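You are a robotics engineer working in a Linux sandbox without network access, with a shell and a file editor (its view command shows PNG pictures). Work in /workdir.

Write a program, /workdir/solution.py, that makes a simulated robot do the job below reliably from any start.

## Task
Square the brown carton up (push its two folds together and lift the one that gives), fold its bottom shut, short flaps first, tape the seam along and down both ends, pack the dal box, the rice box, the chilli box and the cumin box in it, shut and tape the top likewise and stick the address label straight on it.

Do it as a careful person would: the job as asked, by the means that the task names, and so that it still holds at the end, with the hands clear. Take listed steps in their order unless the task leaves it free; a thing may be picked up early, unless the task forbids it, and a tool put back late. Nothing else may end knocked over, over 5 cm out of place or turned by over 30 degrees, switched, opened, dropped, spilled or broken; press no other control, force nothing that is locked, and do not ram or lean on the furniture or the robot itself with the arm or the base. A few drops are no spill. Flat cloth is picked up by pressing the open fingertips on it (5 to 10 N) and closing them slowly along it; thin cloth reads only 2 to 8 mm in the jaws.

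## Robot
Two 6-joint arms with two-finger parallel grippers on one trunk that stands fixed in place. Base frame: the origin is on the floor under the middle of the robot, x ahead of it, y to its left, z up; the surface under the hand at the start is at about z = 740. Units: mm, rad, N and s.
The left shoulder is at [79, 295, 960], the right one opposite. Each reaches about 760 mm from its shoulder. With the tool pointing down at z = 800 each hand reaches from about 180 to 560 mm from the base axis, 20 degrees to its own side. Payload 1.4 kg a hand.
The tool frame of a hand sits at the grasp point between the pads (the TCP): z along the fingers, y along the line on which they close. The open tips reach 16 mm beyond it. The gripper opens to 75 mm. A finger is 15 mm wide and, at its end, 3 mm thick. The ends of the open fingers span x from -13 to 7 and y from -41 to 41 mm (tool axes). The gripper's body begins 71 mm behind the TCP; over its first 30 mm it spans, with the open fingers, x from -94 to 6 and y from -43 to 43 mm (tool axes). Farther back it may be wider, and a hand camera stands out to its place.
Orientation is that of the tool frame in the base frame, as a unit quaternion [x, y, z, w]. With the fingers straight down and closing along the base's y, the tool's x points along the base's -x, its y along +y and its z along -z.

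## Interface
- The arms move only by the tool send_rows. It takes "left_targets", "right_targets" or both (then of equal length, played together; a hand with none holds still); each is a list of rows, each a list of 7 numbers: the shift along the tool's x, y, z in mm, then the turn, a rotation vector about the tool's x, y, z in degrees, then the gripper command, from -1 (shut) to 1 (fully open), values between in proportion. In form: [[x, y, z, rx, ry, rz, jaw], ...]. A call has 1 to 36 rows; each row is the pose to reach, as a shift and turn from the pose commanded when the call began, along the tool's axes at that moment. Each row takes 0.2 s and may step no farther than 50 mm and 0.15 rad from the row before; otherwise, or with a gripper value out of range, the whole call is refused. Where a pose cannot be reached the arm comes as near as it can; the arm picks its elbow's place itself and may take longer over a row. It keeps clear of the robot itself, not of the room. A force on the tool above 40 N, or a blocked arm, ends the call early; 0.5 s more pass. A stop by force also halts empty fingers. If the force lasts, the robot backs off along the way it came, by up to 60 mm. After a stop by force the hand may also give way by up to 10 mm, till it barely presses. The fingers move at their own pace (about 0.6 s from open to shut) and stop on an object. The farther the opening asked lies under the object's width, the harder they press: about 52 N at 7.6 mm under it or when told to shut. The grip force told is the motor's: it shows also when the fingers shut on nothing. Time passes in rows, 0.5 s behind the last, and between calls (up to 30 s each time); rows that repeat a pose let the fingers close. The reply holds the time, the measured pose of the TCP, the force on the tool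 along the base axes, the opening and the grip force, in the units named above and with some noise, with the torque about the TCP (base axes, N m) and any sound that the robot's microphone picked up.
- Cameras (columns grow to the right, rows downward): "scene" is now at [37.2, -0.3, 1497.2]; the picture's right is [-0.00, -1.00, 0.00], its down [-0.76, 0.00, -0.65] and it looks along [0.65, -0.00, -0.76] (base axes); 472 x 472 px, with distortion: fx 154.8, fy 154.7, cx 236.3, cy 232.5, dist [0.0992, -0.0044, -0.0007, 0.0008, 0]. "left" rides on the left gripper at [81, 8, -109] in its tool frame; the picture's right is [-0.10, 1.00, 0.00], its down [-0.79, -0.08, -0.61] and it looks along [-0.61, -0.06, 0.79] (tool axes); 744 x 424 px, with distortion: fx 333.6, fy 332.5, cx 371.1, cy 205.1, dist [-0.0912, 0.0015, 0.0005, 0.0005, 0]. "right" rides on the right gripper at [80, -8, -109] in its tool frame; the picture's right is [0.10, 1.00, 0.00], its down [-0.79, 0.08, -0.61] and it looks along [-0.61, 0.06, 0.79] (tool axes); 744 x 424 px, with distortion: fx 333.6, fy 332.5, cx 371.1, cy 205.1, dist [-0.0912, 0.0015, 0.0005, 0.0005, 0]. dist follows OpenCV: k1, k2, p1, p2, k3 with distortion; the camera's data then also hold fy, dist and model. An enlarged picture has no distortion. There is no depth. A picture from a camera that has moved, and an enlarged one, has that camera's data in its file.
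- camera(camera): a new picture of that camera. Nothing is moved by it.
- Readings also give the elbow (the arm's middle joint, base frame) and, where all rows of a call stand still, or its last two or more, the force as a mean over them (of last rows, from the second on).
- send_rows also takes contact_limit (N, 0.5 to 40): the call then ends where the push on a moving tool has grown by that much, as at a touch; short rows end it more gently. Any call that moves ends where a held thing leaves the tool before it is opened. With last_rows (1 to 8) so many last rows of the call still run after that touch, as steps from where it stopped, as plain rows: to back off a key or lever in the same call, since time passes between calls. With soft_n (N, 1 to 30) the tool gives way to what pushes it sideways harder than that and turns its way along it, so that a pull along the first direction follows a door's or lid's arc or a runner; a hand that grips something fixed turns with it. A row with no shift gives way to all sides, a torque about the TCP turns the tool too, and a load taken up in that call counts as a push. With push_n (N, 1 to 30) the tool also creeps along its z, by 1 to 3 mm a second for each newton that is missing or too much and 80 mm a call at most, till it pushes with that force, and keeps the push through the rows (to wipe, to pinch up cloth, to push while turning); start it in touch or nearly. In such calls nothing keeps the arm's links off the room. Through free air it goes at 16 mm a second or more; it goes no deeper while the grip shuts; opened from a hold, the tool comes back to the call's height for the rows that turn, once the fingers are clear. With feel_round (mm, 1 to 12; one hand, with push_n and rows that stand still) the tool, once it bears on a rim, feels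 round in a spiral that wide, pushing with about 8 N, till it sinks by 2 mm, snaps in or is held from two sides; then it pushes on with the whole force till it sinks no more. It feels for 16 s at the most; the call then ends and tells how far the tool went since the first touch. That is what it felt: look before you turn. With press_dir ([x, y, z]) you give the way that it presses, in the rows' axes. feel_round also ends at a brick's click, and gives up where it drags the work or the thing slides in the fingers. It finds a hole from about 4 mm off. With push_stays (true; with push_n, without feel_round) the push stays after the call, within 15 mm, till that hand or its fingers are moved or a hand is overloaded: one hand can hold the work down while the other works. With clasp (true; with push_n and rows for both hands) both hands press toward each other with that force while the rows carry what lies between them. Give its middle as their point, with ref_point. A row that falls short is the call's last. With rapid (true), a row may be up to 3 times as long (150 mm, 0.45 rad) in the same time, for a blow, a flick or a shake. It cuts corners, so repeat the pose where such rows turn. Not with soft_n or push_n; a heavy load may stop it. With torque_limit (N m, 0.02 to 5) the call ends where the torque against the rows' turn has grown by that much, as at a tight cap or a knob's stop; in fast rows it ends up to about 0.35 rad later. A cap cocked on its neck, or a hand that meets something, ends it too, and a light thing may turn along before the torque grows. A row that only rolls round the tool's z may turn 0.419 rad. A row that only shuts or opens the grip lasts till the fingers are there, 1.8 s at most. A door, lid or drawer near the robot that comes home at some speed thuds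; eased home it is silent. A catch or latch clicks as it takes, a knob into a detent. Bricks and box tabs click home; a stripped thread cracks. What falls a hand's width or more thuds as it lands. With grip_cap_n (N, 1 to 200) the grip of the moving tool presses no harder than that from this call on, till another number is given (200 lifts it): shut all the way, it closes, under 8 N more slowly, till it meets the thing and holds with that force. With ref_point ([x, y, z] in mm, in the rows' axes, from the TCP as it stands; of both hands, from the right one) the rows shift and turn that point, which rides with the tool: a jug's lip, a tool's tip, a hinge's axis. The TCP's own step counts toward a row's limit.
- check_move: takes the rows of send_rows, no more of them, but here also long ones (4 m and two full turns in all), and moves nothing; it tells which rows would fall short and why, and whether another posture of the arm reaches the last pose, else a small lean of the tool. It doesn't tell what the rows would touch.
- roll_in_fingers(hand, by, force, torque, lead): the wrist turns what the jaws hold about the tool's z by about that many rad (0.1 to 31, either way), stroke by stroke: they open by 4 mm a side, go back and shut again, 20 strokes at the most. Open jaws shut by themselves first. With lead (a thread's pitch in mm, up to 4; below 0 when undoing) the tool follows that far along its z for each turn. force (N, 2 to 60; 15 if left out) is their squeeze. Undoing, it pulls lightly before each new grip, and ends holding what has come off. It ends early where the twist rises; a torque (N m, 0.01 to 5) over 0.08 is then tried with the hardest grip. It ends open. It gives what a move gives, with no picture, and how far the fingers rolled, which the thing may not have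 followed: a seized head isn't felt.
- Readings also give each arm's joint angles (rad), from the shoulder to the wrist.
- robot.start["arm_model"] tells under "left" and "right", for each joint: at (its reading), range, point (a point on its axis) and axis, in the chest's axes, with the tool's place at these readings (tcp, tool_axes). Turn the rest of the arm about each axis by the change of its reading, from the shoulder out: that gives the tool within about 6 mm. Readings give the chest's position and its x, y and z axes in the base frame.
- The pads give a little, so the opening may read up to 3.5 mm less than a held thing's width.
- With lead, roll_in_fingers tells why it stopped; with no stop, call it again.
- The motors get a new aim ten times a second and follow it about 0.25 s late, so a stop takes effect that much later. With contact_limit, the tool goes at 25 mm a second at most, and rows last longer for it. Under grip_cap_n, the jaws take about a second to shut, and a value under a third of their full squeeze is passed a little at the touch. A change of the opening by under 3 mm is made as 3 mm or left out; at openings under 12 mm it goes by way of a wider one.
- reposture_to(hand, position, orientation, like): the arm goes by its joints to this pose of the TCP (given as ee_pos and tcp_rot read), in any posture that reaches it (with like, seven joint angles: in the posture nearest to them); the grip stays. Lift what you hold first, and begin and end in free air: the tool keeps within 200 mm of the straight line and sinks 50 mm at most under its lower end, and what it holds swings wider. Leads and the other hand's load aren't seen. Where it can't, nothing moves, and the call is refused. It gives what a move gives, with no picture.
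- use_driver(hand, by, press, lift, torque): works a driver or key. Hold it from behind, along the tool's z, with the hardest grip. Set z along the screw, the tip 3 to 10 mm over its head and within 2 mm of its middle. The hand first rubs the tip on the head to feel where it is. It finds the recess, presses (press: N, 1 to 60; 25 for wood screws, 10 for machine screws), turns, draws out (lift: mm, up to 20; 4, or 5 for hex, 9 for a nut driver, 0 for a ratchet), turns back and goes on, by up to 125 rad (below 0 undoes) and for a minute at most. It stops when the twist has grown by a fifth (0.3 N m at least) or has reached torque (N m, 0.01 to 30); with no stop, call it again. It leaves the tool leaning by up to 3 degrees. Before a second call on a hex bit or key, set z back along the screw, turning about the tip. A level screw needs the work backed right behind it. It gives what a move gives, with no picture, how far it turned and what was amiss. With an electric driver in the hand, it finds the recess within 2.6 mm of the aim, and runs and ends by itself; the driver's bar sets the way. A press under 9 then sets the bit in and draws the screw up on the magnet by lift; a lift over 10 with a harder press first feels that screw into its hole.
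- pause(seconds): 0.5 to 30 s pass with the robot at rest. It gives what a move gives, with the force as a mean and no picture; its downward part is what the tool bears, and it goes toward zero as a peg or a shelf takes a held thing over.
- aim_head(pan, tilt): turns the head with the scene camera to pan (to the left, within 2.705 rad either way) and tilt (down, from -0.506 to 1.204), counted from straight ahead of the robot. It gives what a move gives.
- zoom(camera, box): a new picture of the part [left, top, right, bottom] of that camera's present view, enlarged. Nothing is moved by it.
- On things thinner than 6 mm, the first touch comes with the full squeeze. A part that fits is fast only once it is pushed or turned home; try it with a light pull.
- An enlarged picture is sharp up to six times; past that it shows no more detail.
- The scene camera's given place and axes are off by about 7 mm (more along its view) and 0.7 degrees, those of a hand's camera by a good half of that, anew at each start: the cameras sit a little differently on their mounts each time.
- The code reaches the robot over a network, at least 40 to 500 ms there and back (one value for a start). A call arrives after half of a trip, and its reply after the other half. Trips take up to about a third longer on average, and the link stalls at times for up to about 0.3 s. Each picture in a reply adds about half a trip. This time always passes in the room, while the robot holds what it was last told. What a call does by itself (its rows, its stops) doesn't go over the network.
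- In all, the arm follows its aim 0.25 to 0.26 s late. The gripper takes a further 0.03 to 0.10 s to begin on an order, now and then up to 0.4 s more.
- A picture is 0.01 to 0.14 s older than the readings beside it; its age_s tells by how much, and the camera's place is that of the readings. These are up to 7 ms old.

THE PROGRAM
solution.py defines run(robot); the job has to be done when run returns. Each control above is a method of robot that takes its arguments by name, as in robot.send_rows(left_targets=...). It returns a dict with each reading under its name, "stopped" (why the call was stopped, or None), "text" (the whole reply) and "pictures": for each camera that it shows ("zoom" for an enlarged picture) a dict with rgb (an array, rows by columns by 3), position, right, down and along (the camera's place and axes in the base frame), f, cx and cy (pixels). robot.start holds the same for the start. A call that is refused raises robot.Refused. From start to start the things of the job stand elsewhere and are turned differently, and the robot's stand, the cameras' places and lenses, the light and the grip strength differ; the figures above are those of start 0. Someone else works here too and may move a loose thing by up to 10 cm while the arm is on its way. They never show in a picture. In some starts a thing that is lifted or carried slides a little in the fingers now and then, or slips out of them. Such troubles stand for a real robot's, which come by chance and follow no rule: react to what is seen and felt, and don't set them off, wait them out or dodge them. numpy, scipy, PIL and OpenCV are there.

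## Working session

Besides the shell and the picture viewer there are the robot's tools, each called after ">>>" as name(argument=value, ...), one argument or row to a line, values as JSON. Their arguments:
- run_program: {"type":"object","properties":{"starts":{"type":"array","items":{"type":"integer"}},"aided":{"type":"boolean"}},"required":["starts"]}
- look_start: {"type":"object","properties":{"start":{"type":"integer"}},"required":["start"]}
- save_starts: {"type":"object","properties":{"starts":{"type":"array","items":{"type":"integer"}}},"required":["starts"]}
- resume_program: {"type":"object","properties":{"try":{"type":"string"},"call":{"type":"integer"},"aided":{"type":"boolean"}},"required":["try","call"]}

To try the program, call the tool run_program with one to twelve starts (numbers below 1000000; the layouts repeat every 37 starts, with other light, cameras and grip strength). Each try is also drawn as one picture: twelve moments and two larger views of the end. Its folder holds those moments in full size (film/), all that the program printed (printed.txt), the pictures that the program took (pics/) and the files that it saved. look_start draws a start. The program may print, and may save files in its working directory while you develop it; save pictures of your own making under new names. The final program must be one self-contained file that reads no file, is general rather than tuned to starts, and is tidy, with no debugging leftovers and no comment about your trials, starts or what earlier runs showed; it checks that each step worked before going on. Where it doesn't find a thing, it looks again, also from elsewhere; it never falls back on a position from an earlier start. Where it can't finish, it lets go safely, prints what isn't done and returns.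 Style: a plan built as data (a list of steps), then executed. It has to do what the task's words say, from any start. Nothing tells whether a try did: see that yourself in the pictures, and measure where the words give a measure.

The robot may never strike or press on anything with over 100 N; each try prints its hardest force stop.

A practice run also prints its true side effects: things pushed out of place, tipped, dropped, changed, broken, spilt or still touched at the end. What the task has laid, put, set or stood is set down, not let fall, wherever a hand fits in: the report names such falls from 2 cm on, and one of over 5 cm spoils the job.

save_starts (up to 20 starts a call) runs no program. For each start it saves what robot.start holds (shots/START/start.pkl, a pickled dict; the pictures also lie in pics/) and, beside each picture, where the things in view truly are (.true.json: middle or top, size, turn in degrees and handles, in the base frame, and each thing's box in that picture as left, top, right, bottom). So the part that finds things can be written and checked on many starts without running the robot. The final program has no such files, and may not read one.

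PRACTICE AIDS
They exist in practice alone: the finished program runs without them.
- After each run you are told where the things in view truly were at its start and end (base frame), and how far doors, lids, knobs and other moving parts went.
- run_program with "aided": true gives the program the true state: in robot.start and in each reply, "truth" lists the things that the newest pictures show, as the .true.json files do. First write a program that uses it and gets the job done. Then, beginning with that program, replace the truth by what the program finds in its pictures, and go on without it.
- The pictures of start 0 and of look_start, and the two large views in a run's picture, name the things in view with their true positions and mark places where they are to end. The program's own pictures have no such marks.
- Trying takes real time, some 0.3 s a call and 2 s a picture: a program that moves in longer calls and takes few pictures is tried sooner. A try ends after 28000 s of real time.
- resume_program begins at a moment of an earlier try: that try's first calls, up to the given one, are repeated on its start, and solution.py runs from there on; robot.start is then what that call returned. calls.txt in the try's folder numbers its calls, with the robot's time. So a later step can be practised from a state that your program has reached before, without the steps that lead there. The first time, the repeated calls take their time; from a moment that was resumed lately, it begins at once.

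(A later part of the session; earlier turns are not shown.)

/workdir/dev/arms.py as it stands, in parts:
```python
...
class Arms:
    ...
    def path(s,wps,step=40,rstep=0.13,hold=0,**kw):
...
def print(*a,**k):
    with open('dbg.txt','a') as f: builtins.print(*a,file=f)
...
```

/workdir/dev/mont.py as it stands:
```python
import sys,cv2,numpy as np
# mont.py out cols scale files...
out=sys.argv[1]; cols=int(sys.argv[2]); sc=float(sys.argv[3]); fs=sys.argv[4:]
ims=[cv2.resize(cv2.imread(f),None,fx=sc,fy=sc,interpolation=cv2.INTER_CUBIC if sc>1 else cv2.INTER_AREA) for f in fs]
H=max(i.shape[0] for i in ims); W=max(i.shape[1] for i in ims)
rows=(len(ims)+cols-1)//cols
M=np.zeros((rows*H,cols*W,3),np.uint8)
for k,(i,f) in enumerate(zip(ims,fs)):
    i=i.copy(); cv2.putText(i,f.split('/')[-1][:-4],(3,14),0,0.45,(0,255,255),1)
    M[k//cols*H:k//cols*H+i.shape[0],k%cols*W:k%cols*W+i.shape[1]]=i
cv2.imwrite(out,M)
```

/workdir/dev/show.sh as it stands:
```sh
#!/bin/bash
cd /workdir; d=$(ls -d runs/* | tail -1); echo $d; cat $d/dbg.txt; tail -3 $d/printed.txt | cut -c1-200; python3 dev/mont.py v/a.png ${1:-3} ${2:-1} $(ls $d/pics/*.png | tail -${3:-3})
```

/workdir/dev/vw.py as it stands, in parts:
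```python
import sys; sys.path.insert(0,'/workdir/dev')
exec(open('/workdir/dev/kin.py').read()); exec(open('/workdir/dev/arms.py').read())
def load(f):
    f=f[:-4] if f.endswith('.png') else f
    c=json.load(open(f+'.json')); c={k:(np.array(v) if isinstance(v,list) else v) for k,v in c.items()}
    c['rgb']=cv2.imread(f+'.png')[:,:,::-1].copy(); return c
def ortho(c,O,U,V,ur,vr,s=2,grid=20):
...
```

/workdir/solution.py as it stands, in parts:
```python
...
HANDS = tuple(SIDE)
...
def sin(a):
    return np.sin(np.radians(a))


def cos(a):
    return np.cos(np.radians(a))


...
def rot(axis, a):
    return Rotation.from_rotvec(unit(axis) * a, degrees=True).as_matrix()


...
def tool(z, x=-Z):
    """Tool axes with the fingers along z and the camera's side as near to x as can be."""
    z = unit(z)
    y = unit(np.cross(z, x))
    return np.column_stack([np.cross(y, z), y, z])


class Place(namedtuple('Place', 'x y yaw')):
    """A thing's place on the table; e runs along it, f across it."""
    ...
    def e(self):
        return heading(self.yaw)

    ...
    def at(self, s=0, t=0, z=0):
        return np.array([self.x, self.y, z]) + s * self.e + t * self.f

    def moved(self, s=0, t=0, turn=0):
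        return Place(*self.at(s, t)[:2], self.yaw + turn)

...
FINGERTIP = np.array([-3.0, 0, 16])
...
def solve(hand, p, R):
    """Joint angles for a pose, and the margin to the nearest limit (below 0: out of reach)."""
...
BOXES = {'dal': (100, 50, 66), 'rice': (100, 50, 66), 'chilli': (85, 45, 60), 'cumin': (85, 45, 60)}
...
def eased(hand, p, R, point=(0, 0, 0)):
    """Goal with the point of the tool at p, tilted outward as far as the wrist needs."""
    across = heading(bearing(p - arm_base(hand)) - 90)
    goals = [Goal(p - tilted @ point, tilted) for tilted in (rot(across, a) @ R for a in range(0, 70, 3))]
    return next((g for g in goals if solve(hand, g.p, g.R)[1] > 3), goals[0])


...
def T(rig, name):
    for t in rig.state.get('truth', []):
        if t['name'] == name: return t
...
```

```bash
cd /workdir; dev/show.sh 4 0.7 8 | sed 's/ lw:.*//' | cut -c1-200
```

```text
runs/053_start16
restored None 585.4
   carton [446.  66.  83.] guess [446  66  83]
   carton [431.   4.  92.] guess [445   0  90]
   carton [432.   4.  92.] guess [431.   4.  92.]
Traceback (most recent call last):
  File "solution.py", line 533, in run
    try: f(robot)
         ~^^^^^^^
  File "solution.py", line 590, in run
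    job.tape_half('bottom')
    ~~~~~~~~~~~~~^^^^^^^^^^
  File "solution.py", line 393, in tape_half
    self.take_gun()
    ~~~~~~~~~~~~~^^
  File "solution.py", line 353, in take_gun
    raise Trouble('could not take the tape gun')
<run_path>.Trouble: could not take the tape gun
```

```bash
cd /workdir; tail -42 runs/053_start16/calls.txt | tr '\n' ' '; python3 dev/mont.py v/a.png 4 0.8 $(ls runs/053_start16/film/* | tail -11 | head -8) $(ls runs/053_start16/pics/*zoom.png | tail -4); grep -c . runs/053_start16/printed.txt; head -c 600 runs/053_start16/printed.txt
```

```text
262 583.1 s send_rows 263 583.5 s zoom 264 585.4 s send_rows 265 588.0 s send_rows 266 590.3 s send_rows 267 592.4 s send_rows 268 594.0 s send_rows 269 599.6 s send_rows 270 599.9 s camera 271 600.5 s zoom 272 604.1 s send_rows 273 605.5 s send_rows 274 608.0 s send_rows 275 610.4 s send_rows 276 612.3 s send_rows 277 613.7 s send_rows 278 617.0 s send_rows 279 617.4 s zoom 280 622.1 s send_rows 281 625.9 s send_rows 282 626.3 s zoom 283 626.9 s zoom 284 633.0 s send_rows 285 635.1 s send_rows 286 637.3 s send_rows 287 639.5 s send_rows 288 641.1 s send_rows 289 646.6 s send_rows 290 647.0 s zoom 291 653.2 s send_rows 292 655.4 s send_rows 293 657.5 s send_rows 294 659.7 s send_rows 295 661.2 s send_rows 296 666.8 s send_rows 297 667.2 s zoom 298 673.3 s send_rows 299 675.4 s send_rows 300 677.5 s send_rows 301 679.6 s send_rows 302 681.1 s send_rows 303 686.6 s send_rows 0
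```

View /workdir/v/a.png

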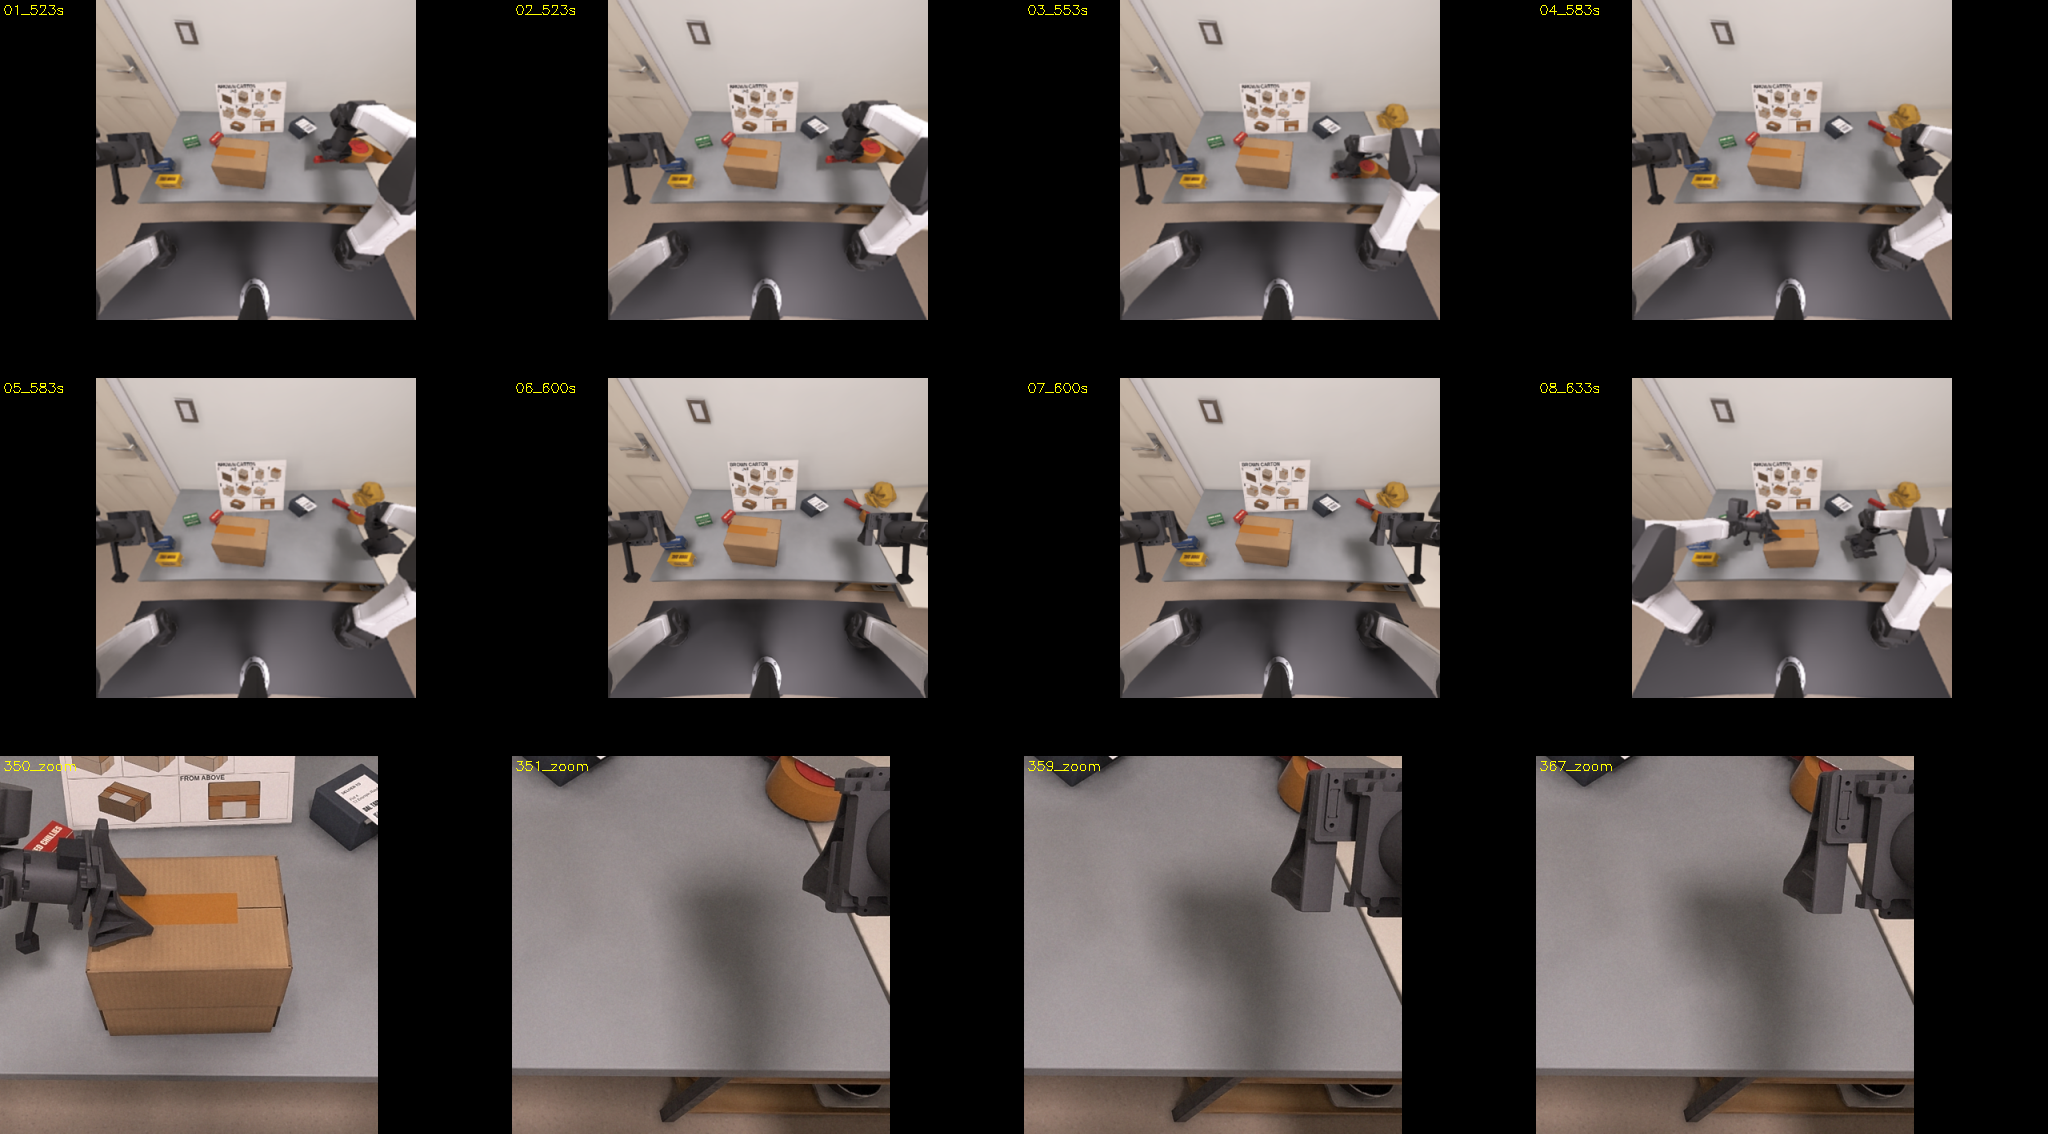

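```bash
cd /workdir; cat > /tmp/t.py <<'EOF'
import sys; sys.path.insert(0,'/workdir/dev')
from vw import *
ims=[]
for s in range(37):
    c=load('/workdir/shots/%d/pics/000_scene'%s)
    im=ortho(c,[0,0,740],[0,-1,0],[-1,0,0],(-850,850),(-1000,-50),s=0.19,grid=0)
    cv2.putText(im,str(s),(2,14),0,0.5,(0,255,255),2); cv2.circle(im,(int(850*.19),int(555*.19)),int(150*.19),(255,0,255),1); ims.append(im)
while len(ims)%6: ims.append(ims[0]*0)
cv2.imwrite('/workdir/v/a.png',np.vstack([np.hstack(ims[i:i+6]) for i in range(0,len(ims),6)]))
EOF
python3 /tmp/t.py
```

```text
(no output)
```

View /workdir/v/a.png

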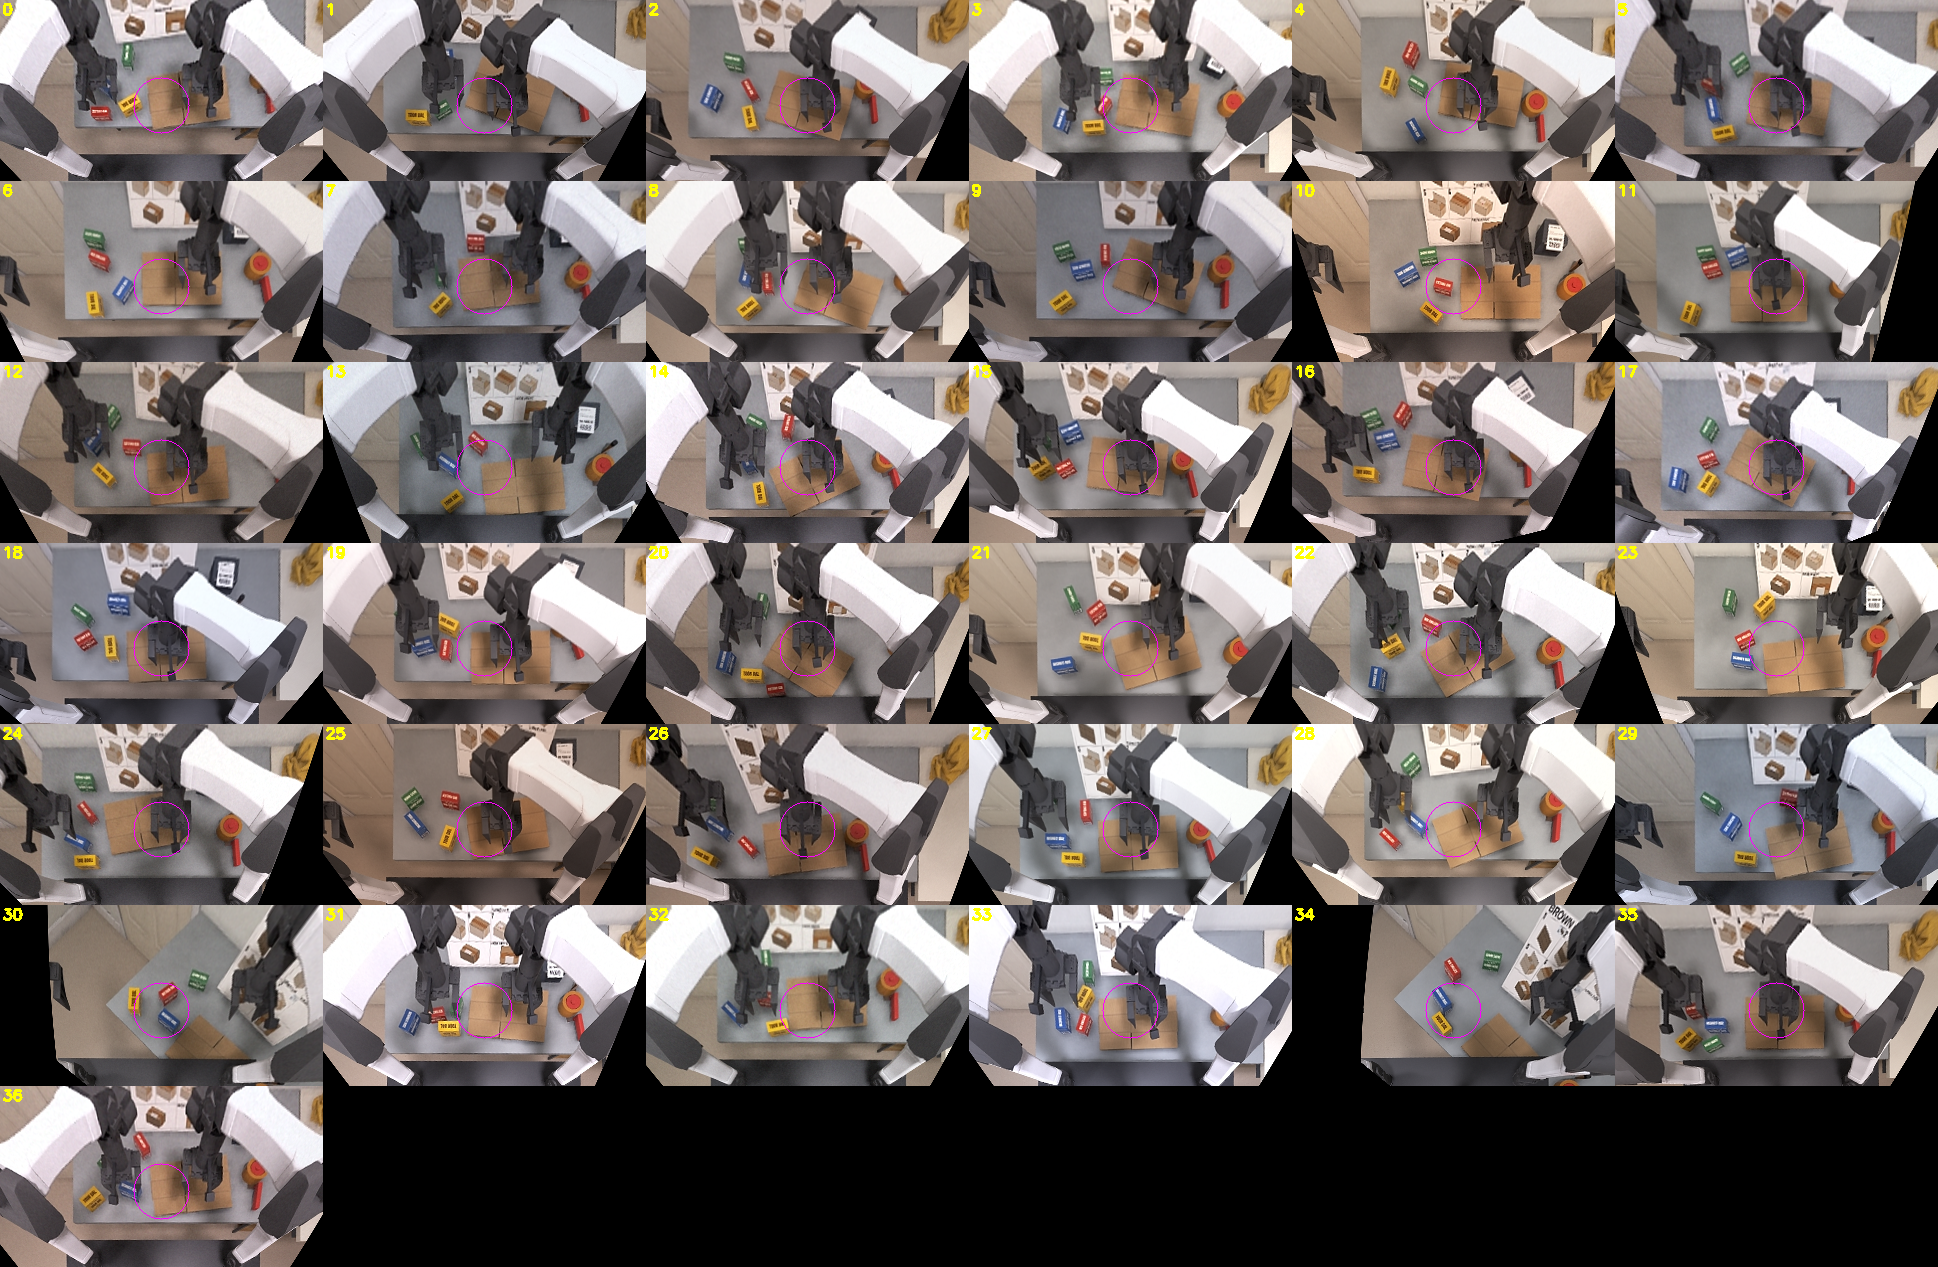

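```bash
cd /workdir; for r in 027 035 036 037 038; do echo "== $r"; cat runs/${r}_start16/dbg.txt | grep -v '^ *!!' | sed 's/ r\[[^]]*\]//g; s/ g[0-9.]*\/[0-9]*//g; s/  */ /g; s/ rw:[^ ]*//; s/ bw:[^ ]*//; s/ .tf:[^ ]*//g' | cut -c1-170 | awk '{ if ($0 ~ /^ /) printf "%s\n", $0; else printf "%s", $0 }' | cut -c1-260 | head -14; done
```

```text
== 027
[444.52756823 121.74792976 0. ] {'name': 'brown carton inside', 'top': [401.0, 131.0, 828.0], 'size': [228.0, 158.0], 'yaw': -102.0} t=24 l p[470. 266. 749.] e[0.9 0.8 2.1] F[-0.8 -0.3 1. ] | r p[ 373. -189. 756.] e[0.9 0. 8.5] F[-2.5 -3.3 7.2]
{'left': np.float64(738.1373833482062), 'right': np.float64(744.5166152915282)}pushed t=29 l p[462. 245. 750.] e[ 43.7 67.1 -20.1] F[ 5.4 19. 4.8] | r p[ 378. -162. 768.] e[ -8.9 -53.4 -41.2] F[ -2.3 -18.6 1.2] i:([403,133,828],-101,None) lw:2.1 lbf:0 fbf:0 bb
th11 t=31 l p[459. 245. 750.] e[ 36.9 61. -17.1] F[ 1.9 15.6 2.8] | r p[ 380. -162. 788.] e[ -2.1 -46.7 -37.1] F[ -1.2 -15.4 0.1] i:([403,131,828],-101,None) lw:9.5 lbf:0 fbf:0 bbf:0
th26 t=33 l p[459. 247. 750.] e[16.9 30.9 -2. ] F[1.4 8.3 2.7] | r p[ 379. -155. 826.] e[ -0.4 -23.8 -18.5] F[-1.5 -5.8 0. ] i:([402,132,830],-101,None) lw:20.7 lbf:0 fbf:0 bbf:0
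th59 t=37 l p[461. 251. 748.] e[-0.3 10.9 -6. ] F[-1.1 2. 0. ] | r p[ 391. -102. 895.] e[-0.2 -7.9 -4.6] F[-1.2 -3.4 0.9] i:([403,131,829],-101,None) lw:53.4 lbf:0 fbf:0 bbf:0
th101 t=41 l p[465. 251. 751.] e[ 1.5 10.1 -5.2] F[-0.4 1.2 -1.2] | r p[419. 17. 931.] e[ 3.6 0.6 12.1] F[-2.6 -2.4 2.6] i:([405,128,832],-101,None) lw:98.3 lbf:0 fbf:0 bbf:0
 ## None ['left hand out of reach, approached as far as the arm can: row 5 (row 5: joint 4 at its end (1 is at the shoulder); short by 21.0 mm and 0.017 rad)']
th110 t=45 l p[486. 352. 860.] e[0.4 0. 0.5] F[-0.6 0.5 -0.6] | r p[427. 50. 924.] e[10.1 14.3 23.6] F[-1. -0.1 5.2] C:([449,122,742],-101,0) i:([405,131,828],-101,None) lw:108.3 lbf:-0 rbf:-0 bbf:0
th125 t=47 l p[486. 352. 860.] e[0.4 0. 0.5] F[-0.4 -1.2 -0.5] | r p[430. 95. 898.] e[11.5 26.3 29.4] F[-0.6 2.4 4. ] C:([447,113,742],-101,0) i:([403,121,828],-101,None) lw:128.2 lbf:-0 rbf:-0 bbf:0
th135 t=49 l p[486. 351. 860.] e[ 0.3 -0.1 0.6] F[-0.5 -1.9 0.1] | r p[427. 100. 886.] e[ 3.9 9.8 31.4] F[-1.9 -3.6 9.2] C:([443,98,742],-101,0) i:([399,106,828],-101,None) lw:135 lbf:0 rbf:-0 fbf:0 bbf:0
off t=54 l p[487. 353. 860.] e[1.1 1.4 0. ] F[ 0.9 0.7 -0.4] | r p[398. -54. 967.] e[ -3.2 1. -12.6] F[-0.5 0.5 -0.2] C:([448,108,742],-101,0) i:([404,116,828],-101,None) lw:82.6 lbf:0 rbf:-0 bbf:0
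== 035
restored 53.6 54.0moved t=66 l p[465. 136. 835.] e[ 4.7 8.9 -0.5] F[-1.8 3. 1.4] | r p[ 470. -138. 829.] e[ 5.5 -7.6 -2.5] F[-0.1 -0.9 0. ] l tip-wall [-0. -6. 7.] r tip-wall [ 1. -5. 5.] (-90.0, 0) 74.5
C:([469,28,742],-90,0) lw:74.5 lbf:0 rbf:-0 fbf:0 bbf:0free t=69 l p[471. 152. 832.] e[ 0.2 -1. 1.9] F[-0.6 -0.8 -0.7] | r p[ 470. -152. 830.] e[-0.5 1.5 -0.2] F[-0.4 -1.5 0.8] l tip-wall [3. 7. 5.] r tip-wall [ 9. -21. 4.] (-92.0, 0) 75.9
C:([464,28,742],-92,0) lw:75.9 lbf:0 rbf:-0 fbf:0clasp t=73 l p[468. 133. 837.] e[14. 19.7 -4.2] F[-1.2 7.2 -0.1] | r p[ 469. -135. 839.] e[ 15.7 -21.4 -2.4] F[-0.9 -8.4 0.7] l tip-wall [ 1. -7. 8.] r tip-wall [10. 1. 10.] (-91.0, 0) 92.4
up t=76 l p[464. 133. 918.] e[ 10.9 19.3 -11. ] F[-0.8 7.6 -1.6] | r p[ 468. -135. 920.] e[ 14.1 -21.8 -9.2] F[ 1.6 -8.1 -1.5] l tip-wall [ 2. -7. 8.] r tip-wall [11. 1. 11.] (-91.0, 1) 92.2
r28 t=77 l p[465. 133. 919.] e[11.5 19.5 -9.7] F[-1. 6.5 -0.3] | r p[ 469. -135. 920.] e[ 15.3 -21.7 -8.8] F[ 1.6 -7. -1.5] l tip-wall [ 3. -6. 9.] r tip-wall [11. 1. 9.] (-91.0, 4) 91.8
r35 t=79 l p[466. 133. 921.] e[13. 19.6 -7.4] F[ 0.5 7.8 -0.1] | r p[ 468. -135. 918.] e[ 15.4 -21.7 -10.3] F[ 0.2 -6.7 -1.2] l tip-wall [ 4. -6. 8.] r tip-wall [12. 1. 8.] (-91.0, 11) 92.1
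r50 t=81 l p[465. 133. 921.] e[12.3 19.1 -7.2] F[ 0.6 8.3 -0.9] | r p[ 470. -135. 921.] e[ 17.3 -21.7 -7. ] F[ 0.4 -8.1 -0.2] l tip-wall [ 7. -7. 8.] r tip-wall [12. 1. 3.] (-90.0, 25) 86.9
r70 t=83 l p[463. 133. 921.] e[10.8 18.6 -5.4] F[-1.7 6.6 -0.4] | r p[ 469. -135. 920.] e[ 16.4 -20.6 -6.5] F[ 0. -8.3 -0.7] l tip-wall [10. -7. 6.] r tip-wall [11. 1. -3.] (-89.0, 45) 82.8
r90 t=85 l p[462. 133. 920.] e[10. 17.8 -5.6] F[-1.3 6.1 0.5] | r p[ 467. -135. 920.] e[ 14.7 -20. -5.2] F[-0.8 -6.9 -0.8] l tip-wall [12. -7. 3.] r tip-wall [ 7. 0. -8.] (-88.0, 65) 79.7
r115 t=88 l p[461. 132. 919.] e[ 8.4 16. -5.1] F[-2.5 6.4 -0.8] | r p[ 467. -134. 921.] e[ 14.3 -18.3 -3.2] F[-1.4 -7. -0.1] l tip-wall [13. -8. -1.] r tip-wall [ 1. -1. -13.] (-86.0, 90) 77.5
== 036
restored 87.8 88.2sq t=91 l p[470. 133. 901.] e[ 8.7 17.2 -3.4] F[-1.2 6.9 0.3] | r p[ 460. -135. 899.] e[ 13.2 -17.4 -5.2] F[-1.4 -6.4 -0.7] C:([374,10,909],-89,90) i:([461,13,953],-89,None) lw:84.4 lbf:0 rbf:-0 fbf:0
down t=94 l p[471. 132. 874.] e[10. 16.8 -0.1] F[-0.3 7.8 0. ] | r p[ 458. -135. 869.] e[ 10.9 -17.5 -5. ] F[-0.5 -4.9 -0.4] C:([374,10,882],-91,91) i:([461,10,925],-91,None) lw:85.7 lbf:0 rbf:-0 fbf:0
free t=96 l p[474. 162. 872.] e[-0.4 -0.5 1.6] F[-1.8 -1.6 0.4] | r p[ 460. -163. 871.] e[-0.3 0. 0.7] F[-3.2 1.5 2.5] C:([376,11,876],-91,90) i:([462,10,921],-91,None) lw:85.1 lbf:0 rbf:-0 fbf:0
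f60 t=102 l p[474. 94. 978.] e[ 9. 9.5 10.9] F[-2.6 4.4 4. ] | r p[479. -98. 980.] e[ 13.2 -13.2 12.2] F[-1. -6.5 3.4] C:([388,8,876],-91,90) i:([474,7,921],-91,None) lw:86.5 lbf:40.8 rbf:38.7 fbf:-0.1 bbf:0
back t=105 l p[466. 140. 989.] e[ 0.5 0.4 -2.3] F[ 0.2 0.1 -1.4] | r p[ 465. -139. 989.] e[-0.3 0.7 -2. ] F[ 0.1 -0.2 0.3] C:([380,9,876],-91,90) i:([466,8,921],-91,None) lw:86.7 lbf:19 rbf:18 fbf:-0.1 bbf:0
f90 t=108 l p[478. 74. 963.] e[12.9 1. 22.5] F[0. 2.1 3.6] | r p[478. -78. 963.] e[13.1 -4.3 22.4] F[-2.1 -3.6 4.7] C:([391,8,876],-90,90) i:([478,8,921],-90,None) lw:87.2 lbf:65 rbf:65.7 fbf:-0.9 bbf:-1
back t=112 l p[466. 129. 989.] e[ 0.6 -0.1 -2.8] F[-0.5 0.5 -1.7] | r p[ 465. -129. 989.] e[-0.5 0. -2.7] F[ 0.1 -0.7 -0.8] C:([384,10,876],-91,90) i:([471,9,921],-91,None) lw:87.2 lbf:33.4 rbf:33.7 fbf:-0.9 bbf:-1
f120 t=116 l p[477. 69. 938.] e[11.4 -7.2 23. ] F[-0.2 1. 3.1] | r p[480. -67. 942.] e[14.2 8.9 27.1] F[-0.8 0.9 3.2] C:([390,9,876],-90,90) i:([477,9,921],-90,None) lw:87.7 lbf:92.4 rbf:92 fbf:-1.2 bbf:-1.3
back t=119 l p[465. 100. 978.] e[-0.3 0.8 -3.7] F[ 0.3 -0.4 -0.7] | r p[ 465. -100. 979.] e[-0. -0.6 -2.2] F[ 1.2 0.5 -0.3] C:([389,9,876],-90,90) i:([476,9,921],-90,None) lw:87.7 lbf:49.3 rbf:49.2 fbf:-1.2 bbf:-1.3
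f150 t=123 l p[476. 77. 914.] e[ 10.8 -15.3 19.4] F[ 0.5 -1.8 3. ] | r p[479. -73. 919.] e[13.2 18.8 24.4] F[-0.1 2.4 3.5] C:([390,9,876],-90,90) i:([476,9,921],-90,None) lw:87.7 lbf:120 rbf:120.8 fbf:-1.2 bbf:-1.3
back t=126 l p[466. 79. 959.] e[ 1. -0.6 -0.4] F[ 0.7 -1.6 0.1] | r p[466. -78. 958.] e[ 0.5 0.9 -0.7] F[1.5 0.1 0.1] C:([390,9,876],-90,90) i:([476,9,921],-90,None) lw:87.7 lbf:69.1 rbf:71.5 fbf:-1.2 bbf:-1.3
== 037
restored 126.5 127.0f160 t=132 l p[461. 100. 892.] e[ 6.7 -30.3 16.6] F[ 0.3 -6. 4.5] | r p[460. -88. 893.] e[ 6.2 32.7 17.5] F[-0.3 6. 3.3] C:([391,9,876],-90,90) i:([478,9,921],-90,None) lw:87.8 lbf:152.1 rbf:153 fbf:-1.2
back t=136 l p[460. 104. 976.] e[-1.8 -0.3 -3.6] F[-0.5 -0.3 -1.1] | r p[462. -94. 978.] e[ 0.2 1. -1.8] F[ 0.4 0.1 -0.7] C:([391,9,876],-90,90) i:([477,9,921],-90,None) lw:87.7 lbf:82.9 rbf:83.5 fbf:-1.2 bbf:-1.3
ready t=144 l p[369. 22. 995.] e[0.7 1.2 0.5] F[-0.6 -0.2 0.3] | r p[580. -14. 996.] e[ 0.8 -1.9 1.9] F[-3.9 -1.3 0.6] C:([391,9,876],-90,90) i:([477,9,921],-90,None) lw:87.7 lbf:82.9 rbf:83.5 fbf:-1.2 bbf:-1.3
l20 t=148 l p[400. 21. 995.] e[-17.2 -10.5 5.6] F[-3.3 -0.1 -1.1] | r p[ 550. -12. 1003.] e[16.3 -5.2 11.9] F[-1.8 0.3 1.9] C:([390,7,876],-90,90) i:([477,6,921],-90,None) lw:89 lbf:82.9 rbf:83.5 fbf:11.3 bbf:13.5
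l45 t=151 l p[413. 15. 992.] e[-22.6 -15.5 25.1] F[-9.9 3.9 6.7] | r p[ 540. -17. 1004.] e[32.5 -9.1 34.6] F[9.4 0.6 6.8] C:([390,3,876],-92,90) lw:89.8 lbf:83.3 rbf:83.9 fbf:21.5 bbf:23.4
l70 t=154 l p[437. 12. 980.] e[ -9.3 -16.9 39.6] F[-1.7 -1.4 6.9] | r p[514. -18. 978.] e[25. -6.6 37.9] F[ 1.9 -1.8 4.3] C:([404,4,876],-95,90) lw:90.1 lbf:87.9 rbf:87.7 fbf:35.2 bbf:57.5
l90 t=156 l p[445. 10. 964.] e[ -3.1 -15.5 45.7] F[-3.4 -0.5 7.9] | r p[505. -15. 951.] e[20.9 1.1 35. ] F[5.5 0.3 2.7] C:([395,5,876],-97,90) lw:91.4 lbf:89.5 rbf:89 fbf:58.2 bbf:81.6
== 038
restored 156.1 156.5F7 t=159 l p[446. 8. 962.] e[ -4.6 -17.2 59.1] F[-4.8 1.6 12.1] | r p[510. -32. 943.] e[34.5 3.1 48.5] F[ 4.8 -0.1 4.3] C:([395,5,876],-99,90) i:([480,-8,921],-99,None) lw:92.1 lbf:89.9 rbf:89.9 fbf:58.8 bbf:90.2
F10 t=161 l p[446. 8. 957.] e[ 1.3 -22.7 72.3] F[-3.5 1. 14.4] | r p[511. -33. 942.] e[45.6 8. 66.7] F[ 5.2 -0.3 7.5] C:([393,5,876],-99,90) i:([479,-8,921],-99,None) lw:92.1 lbf:90 rbf:90 fbf:63.1 bbf:90.3
h0 t=164 l p[457. 55. 936.] e[ 7.9 -15.3 42.1] F[-1.2 0.6 7.6] | r p[498. -26. 941.] e[33. 14.8 66.3] F[1.4 0.4 9.4] C:([395,16,876],-99,90) i:([480,2,921],-99,None) lw:89.3 lbf:90 rbf:90 fbf:90.3 bbf:90.3
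h1 t=167 l p[477. 52. 937.] e[ 7.6 -17.2 51.2] F[-3. 1. 9.3] | r p[498. -26. 941.] e[32.4 15. 66. ] F[0.8 0.2 9.3] C:([401,15,876],-99,90) i:([486,1,921],-99,None) lw:89.3 lbf:90 rbf:90 fbf:90.3 bbf:90.3
h2 t=170 l p[477. 52. 936.] e[ 16.9 -25.4 72. ] F[-2.9 0.1 12.3] | r p[494. -23. 968.] e[-0.1 0.2 -4.2] F[-0.1 0.5 0. ] C:([402,15,876],-99,90) i:([488,1,921],-99,None) lw:89.3 lbf:90 rbf:90 fbf:90.3 bbf:83.5
away t=174 l p[477. 52. 936.] e[ 17. -25.4 72. ] F[-2.9 -0.4 12.9] | r p[ 418. -299. 961.] e[-1.5 1.3 1. ] F[-2.1 0.2 -1.5] C:([403,15,876],-100,90) i:([488,1,921],-100,None) lw:89.3 lbf:90 rbf:90 fbf:90.3 bbf:83.5
shut t=181 l p[477. 52. 936.] e[ 17.1 -25.4 72. ] F[-2.9 -0.5 12.6] | r p[ 400. -376. 764.] e[ 1.8 -1. 0.9] F[-0.3 -0.4 1. ]([435.0, -398.0, 769.0], -74.0, 0)
```

```bash
cd /workdir; cat > /tmp/t.py <<'EOF'
g={}; exec(open('/workdir/solution.py').read(),g); globals().update(g)
def gripR(b,lean): return tool(-Z*cos(lean)+b.e*sin(lean),b.e)
print('pack margins (big far, big near, small far, small near) and tilt needed at z+200')
for c in (Place(445,0,90),Place(445,60,100),Place(445,100,105),Place(445,60,125),Place(445,40,140),Place(420,0,120),Place(470,80,120),Place(445,-40,120)):
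    o=[]
    for s,sh,lean,z in ((60,-30,10,797),(-55,27,-15,791)):
        for t in (29,-29):
            b=c.moved(s,t); R=gripR(b,lean); p=b.at(sh,0,z); m=solve('left',p,R)[1]; e=eased('left',p+200*Z,R)
            o.append('%4.0f/%2.0f'%(m,np.degrees(Rotation.from_matrix(e.R@R.T).magnitude())))
    print(tuple(c),*o)
print('sole')
for h in HANDS:
  for sg in (1,-1):
    for c in (Place(445,0,90),Place(445,0,75),Place(445,0,105),Place(445,80,102),Place(445,-60,81)):
        o=[]
        for fw in (0,10,20):
            d=sg*c.e; R=rot(c.e,-fw)@tool(d*cos(53)-Z*sin(53),d); p=c.at(sg*55,35,830)-R@FINGERTIP
            q,m=solve(h,p,R); o.append('%s %.0f'%(q.round(),m))
        print(h,sg,tuple(c),*o)
EOF
python3 /tmp/t.py
```

```text
pack margins (big far, big near, small far, small near) and tilt needed at z+200
(445, 0, 90)   -7/24   14/18    7/15   30/ 6
(445, 60, 100)   10/18   24/15   25/ 9   46/ 0
(445, 100, 105)   19/15   28/12   35/ 6   51/ 0
(445, 60, 125)    8/21   16/18   29/ 6   39/ 3
(445, 40, 140)    5/24    7/21   27/ 6   30/ 6
(420, 0, 120)   -0/24   10/21   22/ 9   31/ 6
(470, 80, 120)    2/21   16/18   21/ 9   36/ 3
(445, -40, 120)  -21/33  -13/27   -0/18    9/15
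sole
left 1 (445, 0, 90) [ 43.  84.  14. 109. 116. -41.] -36 [ 44.  84.  14. 104. 122. -36.] -25 [ 46.  84.  14. 100. 128. -31.] -15
left 1 (445, 0, 75) [ 45.  84.  14. 103. 121. -54.] -26 [ 46.  84.  14.  96. 126. -51.] -12 [ 47.  79.  22.  85. 131. -49.] 1
left 1 (445, 0, 105) [ 40.  85.  14. 113. 110. -29.] -42 [ 42.  85.  14. 110. 116. -23.] -35 [ 44.  85.  14. 108. 123. -16.] -28
left 1 (445, 80, 102) [ 34.  84.  14. 111. 115. -37.] -23 [ 36.  84.  14. 107. 120. -32.] -19 [ 38.  76.  31.  94. 127. -27.] -6
left 1 (445, -60, 81) [ 48.  85.  14. 107. 118. -45.] -53 [ 49.  84.  14. 102. 123. -40.] -42 [ 51.  85.  14.  96. 129. -36.] -30
left -1 (445, 0, 90) [ 27.  49.  80.  31.  58. 122.] -4 [ 28.  44.  92.  17.  62. 122.] -4 [ 29.  41. 101.   3.  67. 120.] -2
left -1 (445, 0, 75) [ 27.  58.  64.  50.  54. 105.] 13 [ 27.  50.  79.  32.  56. 105.] 13 [ 28.  45.  91.  15.  58. 104.] 14
left -1 (445, 0, 105) [ 28.  43.  93.  17.  64. 139.] -21 [ 29.  40. 101.   6.  71. 137.] -19 [ 31.  38. 108.  -5.  77. 134.] -16
left -1 (445, 80, 102) [ 18.  39.  99.  21.  58. 125.] -7 [ 19.  35. 108.   8.  64. 125.] -7 [ 21.  33. 116.  -5.  69. 123.] -5
left -1 (445, -60, 81) [ 33.  61.  58.  44.  57. 119.] -1 [ 34.  54.  74.  27.  61. 118.] -0 [ 35.  49.  85.  12.  65. 117.] 1
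right 1 (445, 0, 90) [ 27.  49.  80.  31.  58. 122.] -4 [ 28.  44.  92.  17.  62. 122.] -4 [ 29.  41. 101.   3.  67. 120.] -2
right 1 (445, 0, 75) [ 28.  43.  93.  17.  64. 139.] -21 [ 29.  40. 101.   6.  71. 137.] -19 [ 31.  38. 108.  -5.  77. 134.] -16
right 1 (445, 0, 105) [ 27.  58.  64.  50.  54. 105.] 13 [ 27.  50.  79.  32.  56. 105.] 13 [ 28.  45.  91.  15.  58. 104.] 14
right 1 (445, 80, 102) [ 35.  67.  47.  50.  56. 118.] 0 [ 35.  58.  66.  32.  60. 117.] 1 [ 36.  52.  79.  15.  64. 116.] 2
right 1 (445, -60, 81) [ 20.  42.  95.  23.  58. 125.] -7 [ 21.  37. 105.  10.  63. 124.] -6 [ 23.  35. 113.  -4.  69. 122.] -4
right -1 (445, 0, 90) [ 43.  84.  14. 109. 116. -41.] -36 [ 44.  84.  14. 104. 122. -36.] -25 [ 46.  84.  14. 100. 128. -31.] -15
right -1 (445, 0, 75) [ 40.  85.  14. 113. 110. -29.] -42 [ 42.  85.  14. 110. 116. -23.] -35 [ 44.  85.  14. 108. 123. -16.] -28
right -1 (445, 0, 105) [ 45.  84.  14. 103. 121. -54.] -26 [ 46.  84.  14.  96. 126. -51.] -12 [ 47.  79.  22.  85. 131. -49.] 1
right -1 (445, 80, 102) [ 50.  85.  14. 106. 118. -46.] -59 [ 51.  84.  14. 101. 124. -42.] -47 [ 52.  85.  14.  95. 129. -38.] -36
right -1 (445, -60, 81) [ 37.  84.  14. 110. 115. -38.] -22 [ 38.  84.  14. 106. 121. -33.] -18 [ 40.  84.  14. 102. 127. -28.] -14
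```

```bash
cd /workdir; cat > /tmp/t.py <<'EOF'
g={}; exec(open('/workdir/solution.py').read(),g); globals().update(g)
import json
def truth_of(s):
    th={}
    for cc in ['scene','right','left']:
        for t in json.load(open('/workdir/shots/%d/pics/000_%s.true.json'%(s,cc)))['things']: th[t['name']]=t
    return th
for s in range(37):
    th=truth_of(s); o=[]
    for n,(l,w,h) in BOXES.items():
        t=th.get(n+' box')
        if not t: o.append('%22s'%'-'); continue
        best=None
        for fl in (0,180):
            b=Place(*t['centre'][:2],t['yaw']+fl); R=tool(-Z,b.e); e=eased('left',b.at(0,0,740+h-10),R)
            if solve('left',e.p,e.R)[1]>2:
                v=Rotation.from_matrix(R.T@e.R).as_rotvec(degrees=True)
                if best is None or np.abs(v).sum()<np.abs(best).sum(): best=v
        o.append('%4d %4d r%3s l%3s'%(*t['centre'][:2],*(('%.0f'%abs(best[0]),'%.0f'%best[1]) if best is not None else 'xx')))
    t=th.get('brown carton inside'); c=Place(*t['top'][:2],t['yaw']+180).moved(t=44.5) if t else None
    gn=th.get('red tape gun'); lb=th.get('address label')
    print('%2d'%s,'|'.join(o),'C',c and np.round(c).astype(int),'G',gn and (int(gn['centre'][0]),int(gn['centre'][1])),'L',lb and (int(lb['centre'][0]),int(lb['centre'][1]),int(lb['yaw'])))
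EOF
python3 /tmp/t.py | sed 's/r  0 l  0//g; s/  */ /g'
```

```text
 0 422 170 | 521 297 | 383 316 | 666 181 r 3 l-33 C [464 -39 97] G None L (777, -377, -111)
 1 343 328 | 603 177 r 6 l-17| 718 269 r 27 l-33| 384 216 C [510 -48 71] G None L (687, -345, -90)
 2 361 283 | 462 479 | 503 288 | 644 369 r 14 l 5 C [473 75 74] G (500, -304) L (793, -231, -127)
 3 305 189 | 339 346 | 411 143 | 564 138 C [451 -50 80] G None L (615, -417, -117)
 4 520 314 | 281 186 | 656 209 r 8 l-29| 503 174 C [496 -58 79] G None L (665, -396, -101)
 5 279 251 | 393 304 | 511 314 | 621 180 r 14 l-16 C [462 19 81] G None L (637, -395, -90)
 6 335 308 | 403 170 | 552 283 | 654 306 r 15 l 3 C [482 -35 90] G None L (687, -395, -90)
 7 325 212 | 560 304 | 635 34 r 22 l 9| 468 210 C [455 3 95] G (436, -494) L (659, -411, -89)
 8 301 288 | 463 294 | 427 196 | 611 290 r 6 l 1 C [429 -83 70] G None L (668, -422, -106)
 9 346 324 | 503 227 | 574 116 r 5 l-14| 598 319 r 3 l 1 C [531 -67 70] G (481, -462) L (731, -377, -86)
10 274 102 | 467 220 | 407 43 | 557 116 C [ 392 -161 90] G None L (606, -483, -98)
11 279 425 | 567 187 r 5 l -3| 505 316 | 583 342 C [382 115 90] G (391, -361) L (587, -245, -90)
12 372 301 | 541 344 | 516 163 | 664 269 r 16 l-25 C [379 -32 95] G None L (658, -371, -91)
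13 245 145 | 417 166 | 527 24 r 3 l 0| 512 305 C [ 325 -119 96] G (383, -585) L (612, -475, -94)
14 290 228 | 460 296 | 627 94 r 4 l-30| 638 249 r 11 l 5 C [357 38 115] G None L (689, -373, -74)
15 427 452 | 607 303 r 3 l 1| 427 333 | 582 441 r 5 l-14 C [466 105 83] G (428, -274) L (652, -219, -98)
16 372 427 | 542 328 | 669 252 r 13 l-27| 648 404 r 18 l 3 C [445 122 78] G (477, -354) L (752, -316, -53)
17 352 357 | 372 510 | 477 361 | 631 359 r 12 l-17 C [497 127 63] G None L (674, -233, -88)
18 427 249 | 649 213 r 18 l -1| 471 382 | 594 399 r 8 l -9 C [408 61 93] G None L (765, -303, -96)
19 542 183 | 439 307 | 420 195 | 598 400 r 10 l -7 C [398 -43 91] G None L (761, -380, -112)
20 292 272 | 362 409 | 222 157 | 649 224 r 3 l-27 C [423 66 58] G None L (647, -373, -84)
21 441 184 | 329 320 | 588 160 r 9 l-12| 651 277 r 11 l-25 C [379 -53 107] G None L (688, -366, -92)
22 431 297 | 271 366 | 532 103 | 583 305 r 5 l -8 C [361 1 120] G None L (628, -364, -110)
23 634 53 r 13 l-34| 358 160 | 465 150 | 657 227 r 2 l-30 C [343 -65 96] G (439, -510) L (642, -473, -90)
24 260 369 | 361 415 | 504 368 | 663 381 r 21 l 4 C [461 168 100] G (393, -345) L (637, -240, -106)
25 375 174 | 448 335 | 571 164 r 3 l -0| 575 357 r 5 l -3 C [438 -41 99] G None L (759, -388, -89)
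26 282 501 | 425 438 | 336 292 | 556 479 C [352 102 98] G (375, -252) L (601, -256, -82)
27 276 278 | 368 357 | 516 218 | 622 404 r 5 l-20 C [363 40 93] G (392, -369) L (634, -313, -101)
28 566 255 r 1 l -9| 438 192 | 368 325 | 729 222 r 28 l-35 C [398 -33 111] G None L (757, -367, -93)
29 283 152 | 444 226 | 585 -62 r 22 l 9| 563 324 r 2 l -2 C [347 -82 102] G None L (674, -425, -106)
30 458 119 | 364 -48 | 501 -43 r 5 l-17| 569 -193 r 41 l 19 C [ 239 -204 48] G None L (141, -662, -158)
31 346 173 | 376 374 | 417 239 | 457 138 C [449 -42 85] G (441, -461) L (637, -345, -90)
32 339 149 | 404 367 | 483 205 | 664 206 r 8 l-32 C [481 -12 93] G (536, -418) L (767, -411, -70)
33 494 254 | 387 364 | 367 256 | 630 235 r 2 l-24 C [386 70 92] G None L (587, -345, -90)
34 345 53 | 469 52 | 620 -2 r 29 l-16| 670 -202 r x l x C [ 246 -219 41] G None L (233, -652, -125)
35 282 452 | 350 308 | 430 413 | 258 331 C [374 56 90] G (391, -361) L (587, -245, -90)
36 386 355 | 427 160 | 658 104 r 25 l-22| 540 279 C [460 -62 96] G None L (710, -424, -95)
```

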